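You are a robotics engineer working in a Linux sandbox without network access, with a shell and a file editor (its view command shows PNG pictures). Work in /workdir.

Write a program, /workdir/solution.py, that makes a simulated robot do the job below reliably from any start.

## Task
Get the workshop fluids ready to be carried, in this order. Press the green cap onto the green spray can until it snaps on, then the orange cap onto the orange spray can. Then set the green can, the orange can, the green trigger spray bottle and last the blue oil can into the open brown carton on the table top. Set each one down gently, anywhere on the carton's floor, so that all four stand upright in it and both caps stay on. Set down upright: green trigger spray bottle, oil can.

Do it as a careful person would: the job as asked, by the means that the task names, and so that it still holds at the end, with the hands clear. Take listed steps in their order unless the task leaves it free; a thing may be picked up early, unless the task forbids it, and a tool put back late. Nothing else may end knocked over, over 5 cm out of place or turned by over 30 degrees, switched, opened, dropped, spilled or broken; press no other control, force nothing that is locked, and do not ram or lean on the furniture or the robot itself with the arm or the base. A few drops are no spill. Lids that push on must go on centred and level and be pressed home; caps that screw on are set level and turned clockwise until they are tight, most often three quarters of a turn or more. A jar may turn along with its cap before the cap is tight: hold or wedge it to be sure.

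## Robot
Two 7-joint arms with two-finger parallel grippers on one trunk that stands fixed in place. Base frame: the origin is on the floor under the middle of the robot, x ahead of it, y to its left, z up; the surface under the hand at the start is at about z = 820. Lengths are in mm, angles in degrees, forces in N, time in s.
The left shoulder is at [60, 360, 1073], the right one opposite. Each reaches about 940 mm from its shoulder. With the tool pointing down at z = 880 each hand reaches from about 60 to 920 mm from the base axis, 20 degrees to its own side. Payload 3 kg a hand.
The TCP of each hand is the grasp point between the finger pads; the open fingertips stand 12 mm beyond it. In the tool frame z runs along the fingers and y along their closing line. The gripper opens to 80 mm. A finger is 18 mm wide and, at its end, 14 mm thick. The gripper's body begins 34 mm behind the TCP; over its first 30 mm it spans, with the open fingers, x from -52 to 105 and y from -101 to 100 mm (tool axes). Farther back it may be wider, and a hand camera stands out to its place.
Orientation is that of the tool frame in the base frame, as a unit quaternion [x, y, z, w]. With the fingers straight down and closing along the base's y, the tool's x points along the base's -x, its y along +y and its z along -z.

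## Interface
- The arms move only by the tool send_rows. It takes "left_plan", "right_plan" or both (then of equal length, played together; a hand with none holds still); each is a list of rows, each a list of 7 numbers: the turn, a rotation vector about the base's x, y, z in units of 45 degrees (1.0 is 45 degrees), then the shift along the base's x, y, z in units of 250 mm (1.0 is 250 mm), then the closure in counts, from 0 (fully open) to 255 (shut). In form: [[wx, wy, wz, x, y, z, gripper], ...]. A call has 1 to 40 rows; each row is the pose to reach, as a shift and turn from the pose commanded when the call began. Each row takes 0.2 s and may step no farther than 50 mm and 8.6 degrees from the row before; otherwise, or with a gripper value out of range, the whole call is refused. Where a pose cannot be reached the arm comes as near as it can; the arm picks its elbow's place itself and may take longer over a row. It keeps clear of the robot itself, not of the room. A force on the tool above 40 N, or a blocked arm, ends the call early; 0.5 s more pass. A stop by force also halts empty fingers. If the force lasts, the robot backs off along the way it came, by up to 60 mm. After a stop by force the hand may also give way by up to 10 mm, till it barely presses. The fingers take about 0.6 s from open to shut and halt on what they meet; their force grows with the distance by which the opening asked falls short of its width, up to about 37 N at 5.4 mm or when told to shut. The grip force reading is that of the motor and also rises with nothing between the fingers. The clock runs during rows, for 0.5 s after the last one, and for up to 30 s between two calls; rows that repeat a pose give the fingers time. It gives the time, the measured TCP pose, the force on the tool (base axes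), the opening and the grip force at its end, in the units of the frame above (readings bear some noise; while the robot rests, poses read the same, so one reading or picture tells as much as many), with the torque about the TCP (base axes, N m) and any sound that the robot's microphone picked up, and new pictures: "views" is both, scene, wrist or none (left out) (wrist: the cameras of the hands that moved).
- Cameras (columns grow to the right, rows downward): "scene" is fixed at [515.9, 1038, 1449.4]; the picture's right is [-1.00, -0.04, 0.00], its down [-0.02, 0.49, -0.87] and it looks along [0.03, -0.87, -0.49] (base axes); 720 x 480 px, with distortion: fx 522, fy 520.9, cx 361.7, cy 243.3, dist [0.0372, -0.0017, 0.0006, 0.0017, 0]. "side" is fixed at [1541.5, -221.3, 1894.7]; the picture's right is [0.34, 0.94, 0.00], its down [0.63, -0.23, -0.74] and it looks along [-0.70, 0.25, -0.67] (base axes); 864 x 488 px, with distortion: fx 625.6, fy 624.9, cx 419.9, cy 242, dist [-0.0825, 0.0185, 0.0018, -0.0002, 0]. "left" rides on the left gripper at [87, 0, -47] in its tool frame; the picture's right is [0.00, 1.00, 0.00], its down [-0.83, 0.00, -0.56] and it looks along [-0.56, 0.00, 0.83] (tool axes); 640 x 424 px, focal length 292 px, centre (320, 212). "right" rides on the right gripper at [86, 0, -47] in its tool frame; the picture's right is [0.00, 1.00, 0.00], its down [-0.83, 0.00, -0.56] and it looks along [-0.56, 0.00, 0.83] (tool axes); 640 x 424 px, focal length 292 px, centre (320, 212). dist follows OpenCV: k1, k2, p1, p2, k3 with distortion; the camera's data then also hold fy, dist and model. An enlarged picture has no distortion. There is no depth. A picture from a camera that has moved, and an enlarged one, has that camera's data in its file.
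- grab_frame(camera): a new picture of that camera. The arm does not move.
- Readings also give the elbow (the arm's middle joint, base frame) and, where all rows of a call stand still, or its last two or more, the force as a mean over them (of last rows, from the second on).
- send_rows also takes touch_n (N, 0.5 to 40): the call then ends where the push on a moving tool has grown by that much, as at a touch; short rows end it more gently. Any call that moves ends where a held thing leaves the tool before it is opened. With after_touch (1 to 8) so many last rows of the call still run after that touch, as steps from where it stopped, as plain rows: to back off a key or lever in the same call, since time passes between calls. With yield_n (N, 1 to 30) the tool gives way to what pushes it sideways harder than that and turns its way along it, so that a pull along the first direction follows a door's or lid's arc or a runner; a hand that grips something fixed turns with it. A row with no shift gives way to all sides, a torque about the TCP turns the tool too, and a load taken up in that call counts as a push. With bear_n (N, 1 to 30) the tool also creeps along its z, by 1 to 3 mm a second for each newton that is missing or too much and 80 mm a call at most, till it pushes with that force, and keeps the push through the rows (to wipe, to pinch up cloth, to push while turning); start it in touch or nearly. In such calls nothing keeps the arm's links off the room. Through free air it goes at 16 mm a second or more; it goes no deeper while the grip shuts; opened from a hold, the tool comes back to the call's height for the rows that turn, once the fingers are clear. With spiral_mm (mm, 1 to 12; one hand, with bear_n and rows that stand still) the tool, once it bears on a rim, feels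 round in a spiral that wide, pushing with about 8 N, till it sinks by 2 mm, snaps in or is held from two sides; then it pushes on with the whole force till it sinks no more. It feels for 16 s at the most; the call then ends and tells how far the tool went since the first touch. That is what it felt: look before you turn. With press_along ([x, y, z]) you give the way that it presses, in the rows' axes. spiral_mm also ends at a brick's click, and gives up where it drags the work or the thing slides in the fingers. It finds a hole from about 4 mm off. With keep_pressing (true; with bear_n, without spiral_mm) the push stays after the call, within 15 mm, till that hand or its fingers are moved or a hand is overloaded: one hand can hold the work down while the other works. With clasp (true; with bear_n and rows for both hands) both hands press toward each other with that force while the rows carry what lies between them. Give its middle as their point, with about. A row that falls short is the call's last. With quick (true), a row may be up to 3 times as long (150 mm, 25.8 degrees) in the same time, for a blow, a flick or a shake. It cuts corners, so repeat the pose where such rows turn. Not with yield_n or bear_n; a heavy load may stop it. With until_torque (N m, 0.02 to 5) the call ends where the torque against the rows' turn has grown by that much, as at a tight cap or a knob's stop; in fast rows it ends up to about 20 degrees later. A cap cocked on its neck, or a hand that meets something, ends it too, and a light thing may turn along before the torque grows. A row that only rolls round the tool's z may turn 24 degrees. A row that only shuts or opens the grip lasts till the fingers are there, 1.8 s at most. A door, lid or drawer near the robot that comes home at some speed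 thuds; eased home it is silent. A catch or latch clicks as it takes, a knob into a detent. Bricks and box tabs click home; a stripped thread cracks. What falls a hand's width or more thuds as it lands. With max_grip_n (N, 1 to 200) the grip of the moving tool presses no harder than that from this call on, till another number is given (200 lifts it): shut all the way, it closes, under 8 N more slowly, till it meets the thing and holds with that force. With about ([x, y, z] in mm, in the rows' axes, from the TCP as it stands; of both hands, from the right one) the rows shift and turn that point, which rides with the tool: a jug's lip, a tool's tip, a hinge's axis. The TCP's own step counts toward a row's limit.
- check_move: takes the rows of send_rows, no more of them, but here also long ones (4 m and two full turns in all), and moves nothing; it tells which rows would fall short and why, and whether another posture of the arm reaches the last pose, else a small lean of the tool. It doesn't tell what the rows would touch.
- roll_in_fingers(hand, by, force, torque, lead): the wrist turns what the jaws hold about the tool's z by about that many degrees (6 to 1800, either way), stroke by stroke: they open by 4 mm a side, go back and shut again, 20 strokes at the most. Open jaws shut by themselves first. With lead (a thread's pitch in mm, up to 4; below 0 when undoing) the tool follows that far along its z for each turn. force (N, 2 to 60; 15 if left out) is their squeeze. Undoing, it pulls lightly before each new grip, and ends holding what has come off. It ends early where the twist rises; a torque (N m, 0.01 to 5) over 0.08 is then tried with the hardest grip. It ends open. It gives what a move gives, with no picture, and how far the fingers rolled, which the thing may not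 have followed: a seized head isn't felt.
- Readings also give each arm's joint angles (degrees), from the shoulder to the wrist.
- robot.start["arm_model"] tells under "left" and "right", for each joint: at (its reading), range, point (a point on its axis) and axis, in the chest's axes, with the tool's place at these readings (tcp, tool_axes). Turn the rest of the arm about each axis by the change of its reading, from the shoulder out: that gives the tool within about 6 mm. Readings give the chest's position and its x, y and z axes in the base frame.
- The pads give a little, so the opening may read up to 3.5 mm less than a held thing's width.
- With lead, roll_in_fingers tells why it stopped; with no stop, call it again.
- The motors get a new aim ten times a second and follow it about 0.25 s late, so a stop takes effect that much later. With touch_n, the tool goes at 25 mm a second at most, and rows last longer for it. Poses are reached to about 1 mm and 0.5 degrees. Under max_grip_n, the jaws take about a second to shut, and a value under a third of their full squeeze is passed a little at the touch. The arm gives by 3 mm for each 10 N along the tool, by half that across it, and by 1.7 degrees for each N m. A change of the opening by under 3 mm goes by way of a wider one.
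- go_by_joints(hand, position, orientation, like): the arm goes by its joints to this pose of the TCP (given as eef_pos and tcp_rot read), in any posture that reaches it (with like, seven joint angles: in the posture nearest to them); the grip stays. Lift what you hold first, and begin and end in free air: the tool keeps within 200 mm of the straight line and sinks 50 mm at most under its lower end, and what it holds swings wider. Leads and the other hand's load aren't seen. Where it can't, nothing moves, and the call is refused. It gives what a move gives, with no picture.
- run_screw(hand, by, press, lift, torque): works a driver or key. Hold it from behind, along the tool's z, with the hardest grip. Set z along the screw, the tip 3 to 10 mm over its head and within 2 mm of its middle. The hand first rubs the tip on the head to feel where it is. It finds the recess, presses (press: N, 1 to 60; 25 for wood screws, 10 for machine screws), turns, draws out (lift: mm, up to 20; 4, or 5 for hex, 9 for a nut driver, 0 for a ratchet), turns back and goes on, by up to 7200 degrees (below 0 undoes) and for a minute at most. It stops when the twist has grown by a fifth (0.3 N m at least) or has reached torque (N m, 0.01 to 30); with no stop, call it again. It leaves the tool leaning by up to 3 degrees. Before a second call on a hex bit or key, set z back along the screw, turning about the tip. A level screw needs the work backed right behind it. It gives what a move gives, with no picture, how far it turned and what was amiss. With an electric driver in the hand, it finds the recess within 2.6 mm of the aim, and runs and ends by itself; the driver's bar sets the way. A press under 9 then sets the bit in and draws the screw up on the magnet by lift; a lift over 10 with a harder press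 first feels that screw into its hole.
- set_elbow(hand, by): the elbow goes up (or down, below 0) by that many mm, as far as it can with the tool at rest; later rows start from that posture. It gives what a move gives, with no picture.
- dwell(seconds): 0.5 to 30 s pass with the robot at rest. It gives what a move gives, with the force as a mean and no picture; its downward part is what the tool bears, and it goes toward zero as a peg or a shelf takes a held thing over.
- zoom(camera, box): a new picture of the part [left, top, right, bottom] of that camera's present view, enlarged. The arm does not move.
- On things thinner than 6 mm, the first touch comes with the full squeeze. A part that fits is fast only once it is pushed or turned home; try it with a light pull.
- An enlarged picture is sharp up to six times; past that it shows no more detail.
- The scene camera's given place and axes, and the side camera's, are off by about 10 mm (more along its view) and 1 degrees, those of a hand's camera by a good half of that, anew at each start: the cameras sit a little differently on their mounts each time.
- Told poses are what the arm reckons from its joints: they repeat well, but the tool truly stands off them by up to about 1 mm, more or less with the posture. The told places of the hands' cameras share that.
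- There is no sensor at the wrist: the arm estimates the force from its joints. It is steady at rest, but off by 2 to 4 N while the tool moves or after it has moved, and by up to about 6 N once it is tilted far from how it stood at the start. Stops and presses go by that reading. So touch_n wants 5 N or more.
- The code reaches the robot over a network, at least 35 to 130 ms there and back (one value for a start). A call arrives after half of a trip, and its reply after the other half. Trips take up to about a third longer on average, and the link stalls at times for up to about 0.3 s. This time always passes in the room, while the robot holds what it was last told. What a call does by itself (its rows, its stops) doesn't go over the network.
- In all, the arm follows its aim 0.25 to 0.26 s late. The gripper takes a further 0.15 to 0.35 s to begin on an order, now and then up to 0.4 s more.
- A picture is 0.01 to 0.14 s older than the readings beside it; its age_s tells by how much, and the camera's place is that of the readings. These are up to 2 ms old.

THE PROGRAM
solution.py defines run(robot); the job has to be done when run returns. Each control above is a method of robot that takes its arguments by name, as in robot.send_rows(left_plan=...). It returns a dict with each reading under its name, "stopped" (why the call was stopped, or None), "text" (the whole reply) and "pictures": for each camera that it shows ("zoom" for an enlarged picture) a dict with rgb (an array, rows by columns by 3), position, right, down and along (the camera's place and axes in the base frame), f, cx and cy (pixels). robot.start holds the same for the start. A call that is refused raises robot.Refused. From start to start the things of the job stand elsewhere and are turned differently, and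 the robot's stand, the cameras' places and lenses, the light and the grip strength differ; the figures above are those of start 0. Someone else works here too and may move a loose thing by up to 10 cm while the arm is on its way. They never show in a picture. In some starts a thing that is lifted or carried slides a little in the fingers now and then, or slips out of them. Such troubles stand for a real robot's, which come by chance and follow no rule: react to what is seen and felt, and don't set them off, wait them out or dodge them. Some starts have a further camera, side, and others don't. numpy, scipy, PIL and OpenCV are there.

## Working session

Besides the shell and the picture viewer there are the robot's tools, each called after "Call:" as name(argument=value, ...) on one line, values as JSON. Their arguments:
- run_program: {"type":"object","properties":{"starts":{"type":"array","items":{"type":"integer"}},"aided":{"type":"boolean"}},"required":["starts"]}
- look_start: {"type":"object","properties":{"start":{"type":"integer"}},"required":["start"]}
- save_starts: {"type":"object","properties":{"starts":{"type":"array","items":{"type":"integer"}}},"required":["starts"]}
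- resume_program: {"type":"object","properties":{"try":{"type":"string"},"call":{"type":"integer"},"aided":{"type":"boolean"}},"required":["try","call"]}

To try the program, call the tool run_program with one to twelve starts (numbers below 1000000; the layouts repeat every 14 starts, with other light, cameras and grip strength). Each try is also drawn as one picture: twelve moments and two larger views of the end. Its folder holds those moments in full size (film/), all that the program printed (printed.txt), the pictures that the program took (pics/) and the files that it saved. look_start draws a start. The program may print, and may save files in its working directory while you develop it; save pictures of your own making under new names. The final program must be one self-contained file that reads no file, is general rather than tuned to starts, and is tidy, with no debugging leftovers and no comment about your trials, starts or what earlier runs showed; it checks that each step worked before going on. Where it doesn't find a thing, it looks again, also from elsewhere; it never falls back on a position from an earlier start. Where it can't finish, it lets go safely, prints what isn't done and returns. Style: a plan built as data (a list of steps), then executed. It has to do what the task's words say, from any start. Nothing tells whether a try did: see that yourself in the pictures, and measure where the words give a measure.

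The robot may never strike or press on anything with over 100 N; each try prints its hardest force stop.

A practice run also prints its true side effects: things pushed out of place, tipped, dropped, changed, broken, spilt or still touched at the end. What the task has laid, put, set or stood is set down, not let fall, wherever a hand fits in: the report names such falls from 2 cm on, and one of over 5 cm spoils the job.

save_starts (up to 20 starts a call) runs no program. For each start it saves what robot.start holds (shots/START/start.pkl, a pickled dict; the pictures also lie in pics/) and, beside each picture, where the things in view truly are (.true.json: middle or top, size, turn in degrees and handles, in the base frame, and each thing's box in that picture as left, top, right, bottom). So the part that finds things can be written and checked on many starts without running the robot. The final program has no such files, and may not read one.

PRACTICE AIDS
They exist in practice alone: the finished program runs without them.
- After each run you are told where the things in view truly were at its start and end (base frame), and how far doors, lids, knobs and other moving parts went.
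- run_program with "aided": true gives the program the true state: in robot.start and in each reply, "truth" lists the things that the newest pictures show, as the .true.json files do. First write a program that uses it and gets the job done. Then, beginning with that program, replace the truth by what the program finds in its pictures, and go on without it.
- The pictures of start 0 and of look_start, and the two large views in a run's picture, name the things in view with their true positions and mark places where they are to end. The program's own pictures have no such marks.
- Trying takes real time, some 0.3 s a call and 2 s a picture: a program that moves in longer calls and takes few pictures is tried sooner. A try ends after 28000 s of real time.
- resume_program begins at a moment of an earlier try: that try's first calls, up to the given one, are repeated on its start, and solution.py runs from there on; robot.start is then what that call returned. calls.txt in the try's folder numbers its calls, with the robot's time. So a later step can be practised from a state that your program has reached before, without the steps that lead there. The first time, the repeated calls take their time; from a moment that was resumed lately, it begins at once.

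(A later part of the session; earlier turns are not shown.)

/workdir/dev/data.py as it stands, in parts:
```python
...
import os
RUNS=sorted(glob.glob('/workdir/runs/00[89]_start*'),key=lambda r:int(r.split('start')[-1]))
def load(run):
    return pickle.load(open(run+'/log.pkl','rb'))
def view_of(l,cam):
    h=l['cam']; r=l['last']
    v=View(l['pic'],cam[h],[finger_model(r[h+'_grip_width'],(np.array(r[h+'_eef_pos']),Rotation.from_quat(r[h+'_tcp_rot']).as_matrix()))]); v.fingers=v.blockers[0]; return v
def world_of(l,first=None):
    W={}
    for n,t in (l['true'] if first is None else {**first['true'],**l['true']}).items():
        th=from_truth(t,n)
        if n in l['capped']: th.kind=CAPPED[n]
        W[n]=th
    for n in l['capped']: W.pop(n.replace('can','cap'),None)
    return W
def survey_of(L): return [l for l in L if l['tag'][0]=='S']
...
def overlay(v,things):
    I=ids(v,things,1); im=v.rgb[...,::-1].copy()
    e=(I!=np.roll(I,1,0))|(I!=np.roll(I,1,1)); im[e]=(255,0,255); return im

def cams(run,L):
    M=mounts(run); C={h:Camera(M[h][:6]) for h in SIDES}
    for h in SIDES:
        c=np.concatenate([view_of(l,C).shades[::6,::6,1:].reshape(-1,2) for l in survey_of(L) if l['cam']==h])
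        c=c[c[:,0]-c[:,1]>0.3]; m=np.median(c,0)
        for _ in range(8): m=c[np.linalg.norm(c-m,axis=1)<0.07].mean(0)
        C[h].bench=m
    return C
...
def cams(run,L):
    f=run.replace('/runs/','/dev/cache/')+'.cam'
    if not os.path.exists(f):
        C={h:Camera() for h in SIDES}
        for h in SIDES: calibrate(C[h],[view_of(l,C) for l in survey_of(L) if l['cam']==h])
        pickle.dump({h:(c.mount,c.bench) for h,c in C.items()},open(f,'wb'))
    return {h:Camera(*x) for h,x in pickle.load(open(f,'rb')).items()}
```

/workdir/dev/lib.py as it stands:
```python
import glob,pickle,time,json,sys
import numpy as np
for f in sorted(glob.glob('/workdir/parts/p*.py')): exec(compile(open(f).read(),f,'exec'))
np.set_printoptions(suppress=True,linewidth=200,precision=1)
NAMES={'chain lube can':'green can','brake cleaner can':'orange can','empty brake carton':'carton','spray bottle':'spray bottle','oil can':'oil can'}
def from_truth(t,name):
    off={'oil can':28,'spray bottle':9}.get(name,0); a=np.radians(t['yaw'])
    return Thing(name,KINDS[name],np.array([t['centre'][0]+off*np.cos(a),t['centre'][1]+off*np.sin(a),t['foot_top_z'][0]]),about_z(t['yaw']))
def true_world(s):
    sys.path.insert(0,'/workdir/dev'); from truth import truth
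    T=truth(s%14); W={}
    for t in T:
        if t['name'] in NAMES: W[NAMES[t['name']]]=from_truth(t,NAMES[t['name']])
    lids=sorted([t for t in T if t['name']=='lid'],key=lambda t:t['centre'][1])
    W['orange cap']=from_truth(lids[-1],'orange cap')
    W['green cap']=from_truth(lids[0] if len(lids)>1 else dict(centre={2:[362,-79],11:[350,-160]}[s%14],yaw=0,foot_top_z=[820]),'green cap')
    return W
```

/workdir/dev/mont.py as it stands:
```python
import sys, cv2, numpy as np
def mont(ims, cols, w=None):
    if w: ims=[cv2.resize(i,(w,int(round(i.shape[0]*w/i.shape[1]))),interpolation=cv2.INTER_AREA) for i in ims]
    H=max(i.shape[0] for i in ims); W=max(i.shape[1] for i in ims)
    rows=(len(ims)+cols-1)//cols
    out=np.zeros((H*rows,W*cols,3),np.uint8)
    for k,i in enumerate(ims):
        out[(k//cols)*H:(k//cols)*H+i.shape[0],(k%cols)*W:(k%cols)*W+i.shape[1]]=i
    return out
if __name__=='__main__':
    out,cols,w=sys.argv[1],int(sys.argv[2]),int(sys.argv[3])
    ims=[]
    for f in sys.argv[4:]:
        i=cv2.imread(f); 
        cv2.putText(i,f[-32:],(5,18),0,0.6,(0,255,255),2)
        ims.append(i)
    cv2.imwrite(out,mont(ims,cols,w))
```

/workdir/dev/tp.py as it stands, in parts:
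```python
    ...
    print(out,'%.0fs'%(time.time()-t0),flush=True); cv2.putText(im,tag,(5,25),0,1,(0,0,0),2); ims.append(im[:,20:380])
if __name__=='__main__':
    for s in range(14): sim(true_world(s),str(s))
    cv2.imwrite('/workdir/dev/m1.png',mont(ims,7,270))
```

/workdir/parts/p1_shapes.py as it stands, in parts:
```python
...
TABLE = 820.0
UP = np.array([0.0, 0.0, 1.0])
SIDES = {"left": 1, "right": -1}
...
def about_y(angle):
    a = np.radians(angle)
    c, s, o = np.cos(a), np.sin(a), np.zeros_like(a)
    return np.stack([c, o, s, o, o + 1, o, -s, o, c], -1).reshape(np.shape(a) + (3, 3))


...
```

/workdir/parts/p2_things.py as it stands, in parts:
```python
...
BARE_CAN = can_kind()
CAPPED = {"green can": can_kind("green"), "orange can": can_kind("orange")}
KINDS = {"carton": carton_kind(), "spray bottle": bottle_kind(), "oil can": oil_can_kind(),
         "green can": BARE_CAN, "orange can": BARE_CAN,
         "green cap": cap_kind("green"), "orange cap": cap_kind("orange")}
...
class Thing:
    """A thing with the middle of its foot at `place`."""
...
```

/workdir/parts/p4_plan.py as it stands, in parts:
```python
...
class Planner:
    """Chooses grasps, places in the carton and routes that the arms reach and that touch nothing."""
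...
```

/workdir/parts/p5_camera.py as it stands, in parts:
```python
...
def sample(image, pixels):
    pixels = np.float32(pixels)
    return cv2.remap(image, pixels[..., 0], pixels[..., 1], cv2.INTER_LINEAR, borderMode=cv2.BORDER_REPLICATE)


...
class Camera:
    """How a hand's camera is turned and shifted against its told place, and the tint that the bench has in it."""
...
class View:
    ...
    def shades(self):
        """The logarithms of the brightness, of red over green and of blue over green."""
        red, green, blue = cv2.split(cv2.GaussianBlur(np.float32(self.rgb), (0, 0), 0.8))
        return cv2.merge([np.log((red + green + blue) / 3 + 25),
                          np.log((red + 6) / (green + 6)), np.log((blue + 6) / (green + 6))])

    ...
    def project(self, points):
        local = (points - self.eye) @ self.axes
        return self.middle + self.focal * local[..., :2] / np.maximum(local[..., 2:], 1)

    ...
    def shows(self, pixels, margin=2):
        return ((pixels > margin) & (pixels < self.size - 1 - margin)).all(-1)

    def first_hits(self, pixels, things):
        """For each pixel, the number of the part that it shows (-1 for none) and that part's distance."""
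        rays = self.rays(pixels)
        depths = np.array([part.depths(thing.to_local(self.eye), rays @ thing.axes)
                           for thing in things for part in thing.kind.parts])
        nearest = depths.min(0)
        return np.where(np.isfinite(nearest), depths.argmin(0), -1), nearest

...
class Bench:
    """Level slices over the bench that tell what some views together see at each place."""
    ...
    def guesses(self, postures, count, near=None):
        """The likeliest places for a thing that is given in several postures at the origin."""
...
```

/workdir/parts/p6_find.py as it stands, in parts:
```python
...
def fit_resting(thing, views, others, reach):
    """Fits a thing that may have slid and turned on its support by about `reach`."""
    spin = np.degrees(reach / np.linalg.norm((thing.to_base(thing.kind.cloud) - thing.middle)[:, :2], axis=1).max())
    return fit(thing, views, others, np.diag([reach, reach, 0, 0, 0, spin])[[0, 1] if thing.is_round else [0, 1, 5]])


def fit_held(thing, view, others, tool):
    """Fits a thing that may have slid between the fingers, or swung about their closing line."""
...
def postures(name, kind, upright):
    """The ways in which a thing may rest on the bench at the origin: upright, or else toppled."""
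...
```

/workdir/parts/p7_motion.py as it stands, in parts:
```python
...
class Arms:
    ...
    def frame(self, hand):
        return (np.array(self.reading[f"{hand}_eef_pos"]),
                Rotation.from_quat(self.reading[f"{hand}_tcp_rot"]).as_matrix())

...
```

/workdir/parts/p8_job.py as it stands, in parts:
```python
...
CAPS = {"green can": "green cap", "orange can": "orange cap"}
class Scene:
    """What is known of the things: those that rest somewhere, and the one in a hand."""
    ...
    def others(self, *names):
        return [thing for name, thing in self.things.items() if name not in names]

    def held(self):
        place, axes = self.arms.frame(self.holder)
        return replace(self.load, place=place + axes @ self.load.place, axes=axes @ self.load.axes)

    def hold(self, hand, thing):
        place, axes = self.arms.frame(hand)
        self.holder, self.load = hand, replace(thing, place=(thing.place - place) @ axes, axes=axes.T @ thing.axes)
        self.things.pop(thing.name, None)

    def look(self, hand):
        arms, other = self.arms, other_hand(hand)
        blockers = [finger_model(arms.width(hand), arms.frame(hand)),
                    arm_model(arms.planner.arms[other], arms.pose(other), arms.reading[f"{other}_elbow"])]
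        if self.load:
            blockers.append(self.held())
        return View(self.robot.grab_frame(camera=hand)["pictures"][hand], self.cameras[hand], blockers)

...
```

```bash
cd /workdir; wc -l parts/*; sed -n 40,64p runs/011_start18/trace.txt | cut -c1-230; grep -n -B14 "did not snap" runs/011_start18/trace.txt | head -16 | cut -c1-200; grep -B12 -A3 "left the tool; the commanded" runs/011_start18/trace.txt | cut -c1-200
cat > dev/rp.py <<'EOF'
exec(open('/workdir/dev/data.py').read())
class FakeArms(Arms):
    def __init__(s,r,P): s.reading=r; s.planner=P
class Replay:
    def __init__(s,run):
        D=pickle.load(open(glob.glob('/workdir/runs/'+run)[0]+'/log.pkl','rb')); s.L=D['log']; s.C={h:Camera(*x) for h,x in D['cams'].items()}; s.P=Planner(D['start'])
    def thing(s,p): return Thing(p[0],CAPPED[p[0]] if p[1] else KINDS[p[0]],p[2],p[3])
    def scene(s,k):
        l=s.L[k]; sc=Scene(None,FakeArms(l['last'],s.P)); sc.cameras=s.C; sc.things={p[0]:s.thing(p) for p in l['things']}; sc.snapped=set(l['snapped'])
        if l['held']:
            t=s.thing(l['held']); sc.hold(min(SIDES,key=lambda h:np.linalg.norm(sc.arms.frame(h)[0]-t.middle)),t)
        class R:
            def grab_frame(_,camera): return dict(pictures={camera:l['pic']})
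        sc.robot=R(); return sc
    def view(s,k): return s.scene(k).look(s.L[k]['cam'])
    def show(s,ks,cols=4,w=480,draw=True):
        ims=[]
        for k in ks:
            v=s.view(k); im=overlay(v,list(s.scene(k).things.values())+v.blockers) if draw else v.rgb[...,::-1].copy(); cv2.putText(im,f"{k} {s.L[k]['tag']}",(5,22),0,.8,(0,255,255),2); ims.append(im)
        cv2.imwrite('/workdir/dev/m1.png',mont(ims,cols,w))
if __name__=='__main__' and len(sys.argv)>2: Replay(sys.argv[1]).show([int(a) for a in sys.argv[2:]])
EOF
```

```text
  131 parts/p1_shapes.py
  210 parts/p2_things.py
   82 parts/p3_arm.py
  234 parts/p4_plan.py
  234 parts/p5_camera.py
  180 parts/p6_find.py
   86 parts/p7_motion.py
  388 parts/p8_job.py
 1545 total
59.3 r [835.5, -351.8, 977.3, 0.0, 15.1] F[-0.2, -0.3, 0.4] w79.7  
61.3 r [835.4, -352.1, 1062.6, 0.1, 15.2] F[1.2, 0.3, -0.8] w79.7  
look 16 right let_go
## done: press the green cap onto the green can
63.9 r [617.4, -411.0, 1156.2, 24.8, 16.4] F[0.5, 0.1, 0.5] w79.7  
66.1 r [400.1, -469.4, 1249.9, 50.0, 18.0] F[0.2, 0.2, 0.2] w79.7  
67.3 r [400.4, -470.5, 1250.0, 50.0, 18.0] F[-0.1, 1.0, 0.2] w79.7  
70.9 l [480.7, 360.4, 1151.5, 42.5, -11.0] F[-1.6, 0.3, 1.3] w79.9  
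74.5 l [561.2, 251.7, 1052.8, 135.0, -39.9] F[-0.2, 1.7, -0.1] w79.9  
76.1 l [561.6, 251.1, 939.8, 134.9, -40.3] F[-0.7, -0.7, 1.2] w79.9  
look 17 left take
77.4 l [559.4, 250.8, 925.5, 135.0, -39.9] F[-1.2, -0.8, 0.0] w79.9  
81.4 l [559.8, 251.4, 854.9, 135.1, -39.6] F[-0.1, 1.9, 0.2] w79.9  
look 18 left take
83.5 l [559.7, 251.1, 854.9, 135.0, -39.8] F[0.6, 1.9, 0.1] w65.3  
85.1 l [559.9, 251.4, 884.3, 135.0, -39.8] F[1.1, 0.5, -0.7] w65.2  
87.3 l [559.3, 251.6, 1068.0, 135.0, -39.8] F[-0.8, 0.4, -0.4] w65.2  
90.7 l [611.2, 309.8, 1069.0, 52.4, -40.1] F[-1.1, 2.4, 0.6] w64.3  
94.1 l [661.7, 367.1, 1069.7, -30.0, -39.7] F[-1.8, -0.4, -0.4] w64.3  
look 19 left cap
95.8 l [640.8, 377.6, 1034.6, -29.9, -39.6] F[-0.3, 1.0, 0.3] w64.3  
look 20 left cap
## trouble: the orange can is not where it was
98.0 l [640.8, 377.6, 1119.4, -29.9, -39.7] F[-0.3, 1.6, -0.1] w64.3  
100.0 l [520.4, 423.8, 1184.7, -7.3, -39.8] F[1.5, 1.4, 0.2] w64.3  
174-261.2 l [640.7, 378.2, 1012.1, -59.8, 27.9] F[-1.5, 2.6, 18.0] w65.3  
175-262.3 l [640.3, 378.2, 1012.4, -60.0, 28.0] F[0.3, 2.3, 4.7] w65.3  (left hand): the force on the tool changed by as much as was asked; the commanded pose now li 
176-263.7 l [640.4, 378.1, 1012.4, -59.8, 27.9] F[-1.4, 3.2, 5.4] w65.3  (left hand): the force on the tool changed by as much as was asked; the commanded pose now li 
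177-265.2 l [642.1, 377.8, 1012.4, -60.2, 27.8] F[-1.9, 2.6, 6.5] w65.3  (left hand): the force on the tool changed by as much as was asked; the commanded pose now li 
178-266.4 l [639.6, 378.0, 1019.2, -60.2, 27.8] F[-0.2, 1.4, -0.5] w65.3  
179-267.9 l [639.3, 377.4, 1062.1, -60.2, 27.8] F[-1.1, 1.0, -0.6] w65.3  
180-270.1 l [672.5, 409.9, 1062.3, -97.3, 28.1] F[0.6, 2.0, 0.5] w65.3  
181-272.3 l [704.2, 441.2, 1062.2, -135.0, 28.1] F[-0.3, 1.3, 1.7] w65.3  
182-274.1 l [704.8, 440.2, 933.9, -135.0, 28.0] F[0.9, 2.0, 0.0] w65.3  
183-275.2 l [703.4, 440.3, 934.0, -135.0, 27.8] F[0.9, 1.9, 0.1] w65.3  
184-279.7 l [703.9, 441.1, 851.0, -135.0, 28.0] F[-0.1, 2.1, 1.5] w65.3 9 (left hand): the force on the tool changed by as much as was asked; the commanded pose now l 
185-280.9 l [703.9, 441.1, 851.0, -135.1, 28.0] F[-0.2, 2.0, 1.6] w79.9  
186-282.9 l [703.4, 440.3, 935.7, -135.0, 28.0] F[0.4, 2.0, 0.4] w79.9  
187-look 61 left let_go
188:## trouble: the orange cap did not snap on
--
look 46 right survey
191.0 l [589.8, 200.3, 1230.2, -15.1, -23.9] F[0.5, 1.5, 1.2] w59.8  
look 47 left survey
look 48 right survey
194.3 l [620.6, 230.0, 1279.8, 59.8, -20.5] F[-0.3, 1.1, 1.0] w59.8  
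look 49 left survey
look 50 right survey
locate 6 missing [] carton[760, 33, 820]y93t0 spray bottle[524, 154, 820]y177t0 oil can[499, -101, 820]y-122t0 green can[838, -353, 820]y0t0 orange can[640, 379, 820]y0t0
200.4 r [509.6, -350.5, 1265.4, -4.9, -0.9] F[-0.8, 0.5, 0.2] w79.7  
203.0 r [399.9, -469.4, 1249.2, 50.0, 18.0] F[1.4, 0.0, 1.1] w79.7  
204.2 r [400.1, -470.4, 1250.3, 49.8, 18.0] F[0.5, 0.6, 0.3] w79.7  
206.1 l [641.6, 314.3, 1186.5, 52.6, -29.6] F[1.1, 2.1, 2.2] w59.8  
208.0 l [661.2, 400.1, 1093.1, 45.0, -40.1] F[0.3, 2.0, 0.8] w13.7  (left hand): the held thing left the tool; the commanded pose is now the measured one ['heard: thud']
## trouble: the left hand was stopped: stopped in row 6 (left hand): the held thing left the tool; the commanded pose is now the measured one
209.8 l [661.2, 400.3, 1093.1, 45.0, -40.1] F[0.5, 2.1, 0.7] w79.9  
211.2 l [661.0, 399.7, 1119.5, 45.0, -40.1] F[1.2, 2.7, 0.4] w79.9  
213.8 l [530.8, 435.5, 1185.4, -2.5, -11.1] F[0.4, 1.9, 0.7] w79.9  
```

```bash
cd /workdir/dev; cat > t10.py <<'EOF'
exec(open('rp.py').read().split("if __name__")[0])
R=Replay('011_start18'); R.show([17,18,19,20,57,58],3,560)
for k in(19,20):
    sc=R.scene(k); v=R.view(k); f=fit_held(sc.held(),v,sc.others(),sc.arms.frame('left')); print(f.merit,f.size,f.thing.place,sc.held().place,f.thing.tilt)
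    f=fit_resting(sc.things['orange can'],[v],sc.others('orange can'),10); print(f.merit,f.size,f.thing.place)
    for g in Bench([v]).guesses(postures('orange can',BARE_CAN,True),2,f.thing.place): e=fit_resting(g,[v],sc.others('orange can'),10); print('  ',e.merit,e.size,e.thing.place)
EOF
python3 t10.py
```

```text
0.91882986 35 [ 661.3  368.2 1026.6] [ 661.9  366.8 1034.8] 0.34731364370118145
0.5863643177674607 62 [640.9 379.1 819.5]
   0.2359189125717659 76 [631.  369.5 819.5]
   0.16976592923309208 136 [675.4 462.4 819.5]
0.94319737 34 [640.4 378.8 991.5] [640.5 378.6 991.5] 0.4615802782844022
0.0 0 [640.9 379.1 819.5]
   0.19943811802228228 118 [670.7 475.  819.5]
   0.0 0 [639.3 375.1 819.5]
```

View /workdir/dev/m1.png

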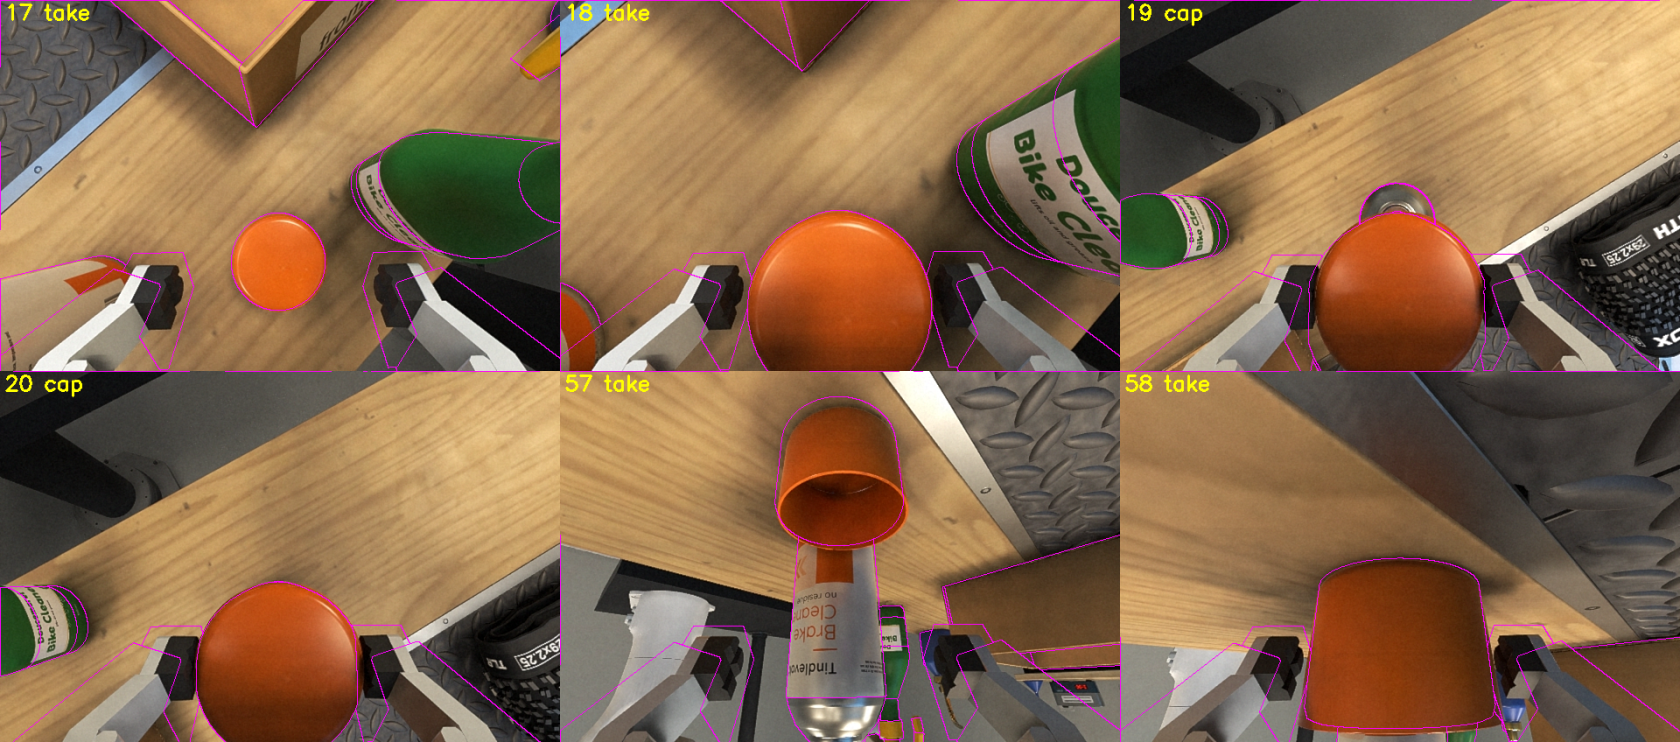

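```bash
cd /workdir/dev; cat > t11.py <<'EOF'
exec(open('rp.py').read().split("if __name__")[0])
def both(t,V,o):
    up=replace(t,place=np.r_[t.place[:2],TABLE],axes=np.eye(3)); dn=replace(t,place=np.r_[t.place[:2],TABLE+45],axes=about_y(180))
    a,b=fit_resting(up,V,o,6),fit_resting(dn,V,o,6); c=a.thing.place; r=[]
    for v in V:
        A=np.linspace(0,6.2,24); ring=np.c_[np.cos(A),np.sin(A),0*A]
        top=v.project(np.concatenate([c+45*UP+k*ring for k in(8,16,24)])); rim=v.project(c+44*UP+31*ring)
        if v.shows(rim).all() and (v.first_hits(top,v.scene(up,o))[0]==0).all():
            r.append(np.median(sample(v.shades[...,0],top[None]))-np.median(v.shades[...,0][v.uncovered>0]))
    return '%.2f/%.2f b%.2f'%(a.merit,b.merit,np.median(r) if r else 9)
R=Replay('011_start18'); ks=[k for k,l in enumerate(R.L) if l['tag']=='take' and k>50][::2]
for k in ks:
    sc=R.scene(k); t=sc.things['orange cap']; o=sc.others('orange cap'); print('flipped',both(t,[R.view(j) for j in range(k-6,k)],o),'| hover',both(t,[R.view(k)],o))
for r in RUNS:
    L=load(r); C=cams(r,L); S=survey_of(L); V=[view_of(l,C) for l in S]; W=world_of(S[-1]); out=r[-2:]
    for n in CAPS.values():
        if n in W:
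            o=[x for x in W.values() if x.name!=n]; out+=' | '+both(W[n],V,o)+' '+both(W[n],V[2:4]+V[-2:],o)
            for l in [l for l in L if l['tag']=='hover '+n][:1]: out+=' H '+both(W[n],[view_of(l,C)],[])
    print(out)
EOF
python3 t11.py
```

```text
flipped 0.55/0.55 b-0.49 | hover 0.63/0.68 b9.00
flipped 0.54/0.53 b-0.48 | hover 0.81/0.80 b9.00
flipped 0.55/0.53 b-0.49 | hover 0.81/0.79 b9.00
flipped 0.53/0.53 b-0.51 | hover 0.79/0.78 b9.00
flipped 0.53/0.53 b-0.52 | hover 0.80/0.81 b-0.53
14 | 0.55/0.46 b-0.12 0.60/0.47 b-0.14 H 0.92/0.60 b-0.53 | 0.63/0.63 b0.30 0.66/0.66 b0.31
15 | 0.66/0.52 b-0.09 0.67/0.61 b-0.13 H 0.95/0.66 b-0.42 | 0.52/0.54 b0.28 0.61/0.57 b0.21 H 0.94/0.65 b0.16
16 | 0.49/0.46 b-0.29 0.56/0.53 b-0.34 H 0.87/0.52 b-0.49 | 0.40/0.53 b0.26 0.53/0.59 b0.23 H 0.89/0.67 b0.10
17 | 0.62/0.43 b0.02 0.64/0.46 b0.23 H 0.91/0.62 b-0.26 | 0.70/0.62 b0.31 0.75/0.71 b0.29 H 0.93/0.63 b0.28
18 | 0.65/0.43 b-0.04 0.62/0.44 b0.09 H 0.94/0.67 b-0.38 | 0.70/0.59 b0.29 0.78/0.69 b0.27 H 0.91/0.70 b0.20
19 | 0.57/0.43 b-0.02 0.57/0.48 b0.15 H 0.90/0.59 b-0.45 | 0.62/0.52 b0.18 0.51/0.45 b0.23 H 0.93/0.66 b-0.07
20 | 0.57/0.48 b-0.27 0.60/0.55 b-0.27 H 0.88/0.56 b-0.36 | 0.65/0.64 b0.25 0.68/0.70 b0.25 H 0.95/0.62 b-0.16
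21 | 0.57/0.45 b-0.01 0.62/0.48 b-0.01 H 0.94/0.65 b-0.37 | 0.62/0.56 b0.17 0.64/0.60 b0.18 H 0.83/0.74 b0.08
22 | 0.58/0.48 b-0.22 0.60/0.52 b-0.16 H 0.90/0.67 b-0.41 | 0.59/0.66 b0.23 0.63/0.71 b0.20 H 0.84/0.62 b-0.03
23 | 0.54/0.44 b-0.04 0.62/0.45 b-0.09 H 0.94/0.69 b-0.17 | 0.64/0.62 b0.30 0.69/0.66 b0.31 H 0.93/0.69 b-0.05
24 | 0.55/0.45 b-0.22 0.61/0.48 b-0.18 H 0.90/0.59 b-0.50 | 0.52/0.56 b0.21 0.63/0.61 b0.16 H 0.95/0.66 b0.11
25 | 0.69/0.61 b0.35 0.79/0.65 b0.33
26 | 0.59/0.45 b0.04 0.64/0.51 b0.18 H 0.91/0.60 b-0.19 | 0.62/0.51 b0.39 0.63/0.53 b0.48 H 0.93/0.64 b0.06
27 | 0.55/0.43 b-0.03 0.63/0.47 b0.13 H 0.86/0.49 b-0.57 | 0.61/0.54 b0.19 0.68/0.62 b0.20 H 0.89/0.74 b-0.10
```

```bash
cd /workdir; wc -l parts/*.py; cat parts/p1_shapes.py parts/p2_things.py
```

```text
  131 parts/p1_shapes.py
  210 parts/p2_things.py
   82 parts/p3_arm.py
  234 parts/p4_plan.py
  234 parts/p5_camera.py
  180 parts/p6_find.py
   86 parts/p7_motion.py
  388 parts/p8_job.py
 1545 total
"""Caps two spray cans and packs them, a spray bottle and an oil can into a carton.

The hand cameras survey the bench and calibrate themselves on it. Every thing is found by
fitting a small 3D model to the pictures, and is looked at again just before it is touched.
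Lengths are in mm, angles in degrees. A tool pose is (x, y, z, yaw, lean): with yaw and lean 0
the fingers point straight down and close along y; a lean swings them toward the yaw's heading.
"""
import itertools
from collections import namedtuple
from dataclasses import dataclass, field, replace
from functools import cached_property

import cv2
import numpy as np
from scipy.optimize import least_squares
from scipy.spatial import ConvexHull
from scipy.spatial.transform import Rotation

TABLE = 820.0
UP = np.array([0.0, 0.0, 1.0])
SIDES = {"left": 1, "right": -1}


class Trouble(Exception):
    """A step did not work out."""


# ---------------------------------------------------------------- geometry

def about_z(angle):
    a = np.radians(angle)
    c, s, o = np.cos(a), np.sin(a), np.zeros_like(a)
    return np.stack([c, -s, o, s, c, o, o, o, o + 1], -1).reshape(np.shape(a) + (3, 3))


def about_y(angle):
    a = np.radians(angle)
    c, s, o = np.cos(a), np.sin(a), np.zeros_like(a)
    return np.stack([c, o, s, o, o + 1, o, -s, o, c], -1).reshape(np.shape(a) + (3, 3))


def tool_axes(pose):
    pose = np.asarray(pose, float)
    return about_z(pose[..., 3]) @ about_y(180 - pose[..., 4])


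def wrap(angle):
    return (angle + 180) % 360 - 180


def unit(v):
    return v / np.maximum(np.linalg.norm(v, axis=-1, keepdims=True), 1e-9)


CORNERS = np.array(list(itertools.product((-1, 1), repeat=3)))
BALL = unit(np.array([point for point in itertools.product((-1, 0, 1), repeat=3) if any(point)]))


def dot(a, b):
    return (a * b).sum(-1)


def ramp(value, zero, one):
    return np.clip((value - zero) / (one - zero), 0, 1)


def raised(pose, by):
    return np.asarray(pose, float) + [0, 0, by, 0, 0]


def sampled(waypoints, mm, degrees):
    """Poses along straight legs, no farther apart than the given steps."""
    poses = [np.asarray(waypoints[0], float)]
    for a, b in zip(waypoints, waypoints[1:]):
        d = np.subtract(b, a)
        count = int(np.ceil(max(np.linalg.norm(d[:3]) / mm, np.linalg.norm(d[3:]) / degrees, 1)))
        poses += [a + d * k / count for k in range(1, count + 1)]
    return np.array(poses)


def solid(x, y, z, corner=0.0):
    """A box given by three ranges, with its upright edges rounded."""
    ranges = np.array([x, y, z], float)
    return np.r_[ranges.mean(1), (ranges[:, 1] - ranges[:, 0]) / 2, corner]


def drum(radius, bottom, top):
    return solid((-radius, radius), (-radius, radius), (bottom, top), radius)


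def solid_distance(solids, points):
    """Signed distance from points to the nearest of the solids."""
    best = np.inf
    for cx, cy, cz, a, b, c, corner in np.float32(solids):
        x = np.abs(points[..., 0] - cx) - a + corner
        y = np.abs(points[..., 1] - cy) - b + corner
        z = np.abs(points[..., 2] - cz) - c
        flat = np.hypot(np.maximum(x, 0), np.maximum(y, 0)) + np.minimum(np.maximum(x, y), 0) - corner
        best = np.minimum(best, np.hypot(np.maximum(flat, 0), np.maximum(z, 0))
                          + np.minimum(np.maximum(flat, z), 0))
    return best


def solid_points(solids):
    """Points that fill the solids out to their surfaces."""
    points = []
    for box in solids:
        centre, half, corner = box[:3], box[3:6], box[6]
        axes = [np.linspace(-h, h, int(2 * h / step) + 2) for h, step in zip(half, (11, 11, 22))]
        grid = np.stack(np.meshgrid(*axes), -1).reshape(-1, 3)
        core = np.clip(grid[:, :2], corner - half[:2], half[:2] - corner)
        out = grid[:, :2] - core
        grid[:, :2] = core + unit(out) * np.minimum(np.linalg.norm(out, axis=1, keepdims=True), corner)
        points.append(centre + grid)
    return np.concatenate(points)


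def clearance(solids, places, axes, points, enough=40.0):
    """The gap, up to `enough`, between the points and the solids in each of several poses."""
    places, axes = np.float32(places).reshape(-1, 3), np.float32(axes).reshape(-1, 3, 3)
    points = np.float32(points)
    low = np.min([s[:3] - s[3:6] for s in solids], 0) - enough
    high = np.max([s[:3] + s[3:6] for s in solids], 0) + enough
    gaps = np.full(len(places), enough)
    for i, (place, turn) in enumerate(zip(places, axes)):
        local = (points - place) @ turn
        local = local[((local > low) & (local < high)).all(1)]
        if len(local):
            gaps[i] = min(enough, solid_distance(solids, local).min())
    return gaps

# ---------------------------------------------------------------- the things

class Part:
    """A convex piece of one colour."""

    def __init__(self, colour, points):
        self.colour, self.points = colour, np.asarray(points, float)
        self.hue = "grey" if colour == "white" else colour
        self.faces = np.unique(ConvexHull(self.points).equations.round(4), axis=0)
        self.centre = (self.points.min(0) + self.points.max(0)) / 2
        self.radius = np.linalg.norm(self.points - self.centre, axis=1).max()

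    def depths(self, eye, rays):
        """How far along each unit ray from the eye the part begins; infinite where the ray misses it."""
        depths, toward = np.full(len(rays), np.inf), self.centre - eye
        near = np.flatnonzero(dot(toward, toward) - (rays @ toward) ** 2 < self.radius ** 2)
        if len(near):
            slopes = rays[near] @ self.faces[:, :3].T
            crossings = -(self.faces @ np.r_[eye, 1]) / np.where(slopes == 0, 1e-9, slopes)
            enter = np.where(slopes < 0, crossings, 0).max(1)
            depths[near] = np.where(enter < np.where(slopes < 0, np.inf, crossings).min(1), enter, np.inf)
        return depths


# A grasp gives the TCP's height on the thing's axis, the tool's yaw against the thing's (None on a
# round thing) and the tool's lean. A mark is a place on a model where a hue or an edge is looked for.
Grasp = namedtuple("Grasp", "height yaw lean")
Mark = namedtuple("Mark", "channel point weight tangent")


class Kind:
    """A model: parts for the eye, solids for keeping clear, sharp lines, grasps and the width in them."""

    def __init__(self, parts, solids, lines=(), grasps=(), width=0):
        self.parts, self.solids, self.lines, self.grasps, self.width = parts, solids, lines, grasps, width
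        self.cloud = solid_points(solids)
        self.round = all(box[3] == box[6] for box in solids)

    @cached_property
    def marks(self):
        """Marks along the sharp lines, and in and around the parts of each hue."""
        marks = []
        for line in self.lines:
            points = sampled(np.array(line, float), 9, 1)
            marks += [Mark("edges", (a + b) / 2, 2 / len(points) / len(self.lines), unit(b - a))
                      for a, b in itertools.pairwise(points)]
        grid = np.stack(np.meshgrid(*[np.arange(-186, 240, 12.0)] * 3), -1).reshape(-1, 3)
        grid = np.random.default_rng(0).permutation(grid[(solid_distance(self.solids, grid) < 22) & (grid[:, 2] > 0)])
        for hue in HUES:
            parts = [part for part in self.parts if part.hue == hue]
            if parts:
                gap = np.min([(grid @ part.faces[:, :3].T + part.faces[:, 3]).max(1) for part in parts], 0)
                inside, around = [part.centre for part in parts] + list(grid[gap < -1.5]), grid[(gap > 8) & (gap < 20)]
                for points, weight in ((inside[:60], 1), (around[:60], -0.7)):
                    marks += [Mark(hue, point, weight / len(points), None) for point in points]
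        return marks


HUES = ("green", "orange", "blue", "yellow", "grey")
VIVID = HUES[:4]
CAP_SEAT = 130.0
CARTON_HALF = np.array([160.0, 100.0])
CARTON_HEIGHT, CARTON_WALL = 90.0, 3.0


def lathe(colour, *rings):
    """A part from rings (height, radius) or (height, radius along x, radius along y)."""
    a = np.linspace(0, 2 * np.pi, 40, endpoint=False)
    return Part(colour, np.concatenate([
        np.stack([ring[1] * np.cos(a), ring[-1] * np.sin(a), np.full_like(a, ring[0])], 1) for ring in rings]))


def slab(colour, half_width, *outline):
    """A part from its side view, a list of (x, z)."""
    return Part(colour, np.array([(x, y, z) for x, z in outline for y in (-half_width, half_width)], float))


def strip(colour, half_width, half_thickness, *line):
    """A chain of parts along a line of (x, z)."""
    parts = []
    for a, b in itertools.pairwise(np.array(line, float)):
        n = half_thickness * unit(b - a)[::-1] * [1, -1]
        parts.append(slab(colour, half_width, a + n, a - n, b + n, b - n))
    return parts


def tube(colour, *line):
    """A chain of parts along a line of (x, z, radius)."""
    return [Part(colour, np.concatenate([[x, 0, z] + r * BALL for x, z, r in pair]))
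            for pair in itertools.pairwise(line)]


def ring(height, radius):
    return [(radius * np.cos(a), radius * np.sin(a), height) for a in np.linspace(0, 2 * np.pi, 25)]


def cap_part(colour, foot):
    return lathe(colour, (foot, 32.8), (foot + 41, 31.9), (foot + 44, 30.6), (foot + 45, 28))


def cap_grasps(foot):
    return [Grasp(foot + height, None, side * lean)
            for height, lean in ((27, 0), (28, 15), (31, 28), (35, 40)) for side in ((1, -1) if lean else (1,))]


def cap_kind(colour):
    return Kind([cap_part(colour, 0)], [drum(33, 0, 46)], [], cap_grasps(0), 66)


def can_kind(colour=None):
    body = lathe("label", (0.5, 32.7), (126, 32.7))
    if colour:
        return Kind([body, lathe("metal", (126, 32.1), (130, 31.8)), cap_part(colour, CAP_SEAT)],
                    [drum(33, 0, 176)], [], cap_grasps(CAP_SEAT), 66)
    dome = lathe("metal", (126, 32), (130, 31), (135, 28.7), (141, 25.5), (146, 20), (150, 16.5))
    return Kind([body, dome, lathe("plastic", (151, 8), (160.5, 8), (161.5, 7))],
                [drum(33, 0, 140), drum(18, 0, 162)], [ring(1, 32.5), ring(127, 32), ring(149, 16.5)])


def bottle_kind():
    parts = [lathe("green", (0, 39, 24), (5, 41, 26), (19, 41, 26)), lathe("label", (19, 41, 26), (63, 41, 26)),
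             lathe("green", (63, 41, 26), (76, 41, 26), (90, 37, 24), (100, 32, 22), (133, 14, 14)),
             lathe("green", (133, 13.5), (160, 13.5)), lathe("yellow", (160, 16.5), (181, 16.5)),
             lathe("yellow", (181, 11), (192, 11)),
             slab("white", 11.5, (-46, 223.5), (-11, 222.5), (-11, 192), (-46, 202)),
             slab("white", 11.5, (-11, 222.5), (22, 221.5), (31, 214.5), (39, 183), (33, 180), (-11, 192)),
             slab("yellow", 8, (-59, 222), (-46, 222), (-46, 206), (-59, 206)),
             *strip("yellow", 5, 4.5, (-36, 199), (-43, 172), (-41, 156))]
    grasps = [Grasp(206, yaw, side * lean) for yaw, side in ((0, -1), (180, 1)) for lean in (0, -12, 15, 30, 42)]
    solids = [solid((-42, 42), (-27, 27), (0, 115), 20), solid((-59, 40), (-15, 15), (0, 225))]
    return Kind(parts, solids, [], grasps, 24)


def oil_can_kind():
    parts = [lathe("blue", (0, 37), (3, 38.5), (68, 38.5), (97, 17)), lathe("brass", (97, 19.5), (110, 19.5), (115, 9)),
             lathe("brass", (115, 8.5), (131, 8.5)),
             *tube("brass", (-4, 133, 4.3), (-11, 147, 4.3), (-20, 159, 4.1), (-30, 168.5, 4), (-42, 176, 3.8),
                   (-56, 181, 3.6), (-78, 183.5, 3.2), (-100, 184, 2.7), (-121, 182, 2.2)),
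             *strip("metal", 6.2, 0.8, (9, 128), (27, 132), (45, 128), (60, 121)),
             *strip("blue", 6, 1, (19, 107), (45, 104), (58, 99), (63, 85), (63, 35), (55, 25), (39, 18))]
    solids = [drum(39, 0, 85), drum(24, 0, 115), solid((-10, 65), (-8, 8), (0, 134)),
              solid((-45, 0), (-5, 5), (130, 180)), solid((-123, -40), (-5, 5), (170, 187))]
    grasps = [Grasp(131, yaw, side * lean) for yaw, side in ((0, -1), (180, 1)) for lean in (30, 38)]
    return Kind(parts, solids, [[(-60, 0, 183), (-120, 0, 183)]], grasps, 17)


def carton_kind():
    (a, b), t, height = CARTON_HALF, CARTON_WALL, (0, CARTON_HEIGHT)
    walls = [solid((-a, a), (b - t, b), height), solid((-a, a), (-b, t - b), height),
             solid((a - t, a), (-b, b), height), solid((-a, t - a), (-b, b), height)]
    rim = [(x * (a - t / 2), y * (b - t / 2), CARTON_HEIGHT) for x, y in ((1, 1), (-1, 1), (-1, -1), (1, -1), (1, 1))]
    return Kind([Part("brown", wall[:3] + wall[3:6] * CORNERS) for wall in walls], walls, [rim])


BARE_CAN = can_kind()
CAPPED = {"green can": can_kind("green"), "orange can": can_kind("orange")}
KINDS = {"carton": carton_kind(), "spray bottle": bottle_kind(), "oil can": oil_can_kind(),
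         "green can": BARE_CAN, "orange can": BARE_CAN,
         "green cap": cap_kind("green"), "orange cap": cap_kind("orange")}


@dataclass
class Thing:
    """A thing with the middle of its foot at `place`."""
    name: str
    kind: Kind = field(repr=False)
    place: np.ndarray
    axes: np.ndarray = field(repr=False)

    @property
    def yaw(self):
        return np.degrees(np.arctan2(self.axes[1, 0] - self.axes[0, 1], self.axes[0, 0] + self.axes[1, 1]))

    @property
    def tilt(self):
        return np.degrees(np.arccos(np.clip(self.axes[2, 2], -1, 1)))

    @property
    def middle(self):
        return self.to_base(self.kind.cloud.mean(0))

    @property
    def is_round(self):
        return bool(self.kind.round and abs(self.axes[2, 2]) > 0.99)

    def moved(self, step):
        """The thing after a shift and a turn (a rotation vector) about its middle."""
        turn = Rotation.from_rotvec(step[3:], degrees=True).as_matrix()
        return replace(self, place=self.middle + step[:3] + turn @ (self.place - self.middle), axes=turn @ self.axes)

    def to_base(self, points):
        return self.place + points @ self.axes.T

    def to_local(self, points):
        return (points - self.place) @ self.axes

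    def obstacle(self):
        """Points that fill the thing and the space under it, which a hand from above cannot enter."""
        points = (self.to_base(self.kind.cloud)[None] - np.arange(0, 200, 22)[:, None, None] * UP).reshape(-1, 3)
        points = points[points[:, 2] > TABLE]
        return points[np.unique(np.floor(points / (5, 5, 20)), axis=0, return_index=True)[1]]


def obstacles(things):
    return np.concatenate([thing.obstacle() for thing in things] + [np.empty((0, 3))])


def in_carton(thing, carton):
    return bool((np.abs(carton.to_local(thing.place)[:2]) < CARTON_HALF - 15).all())
```

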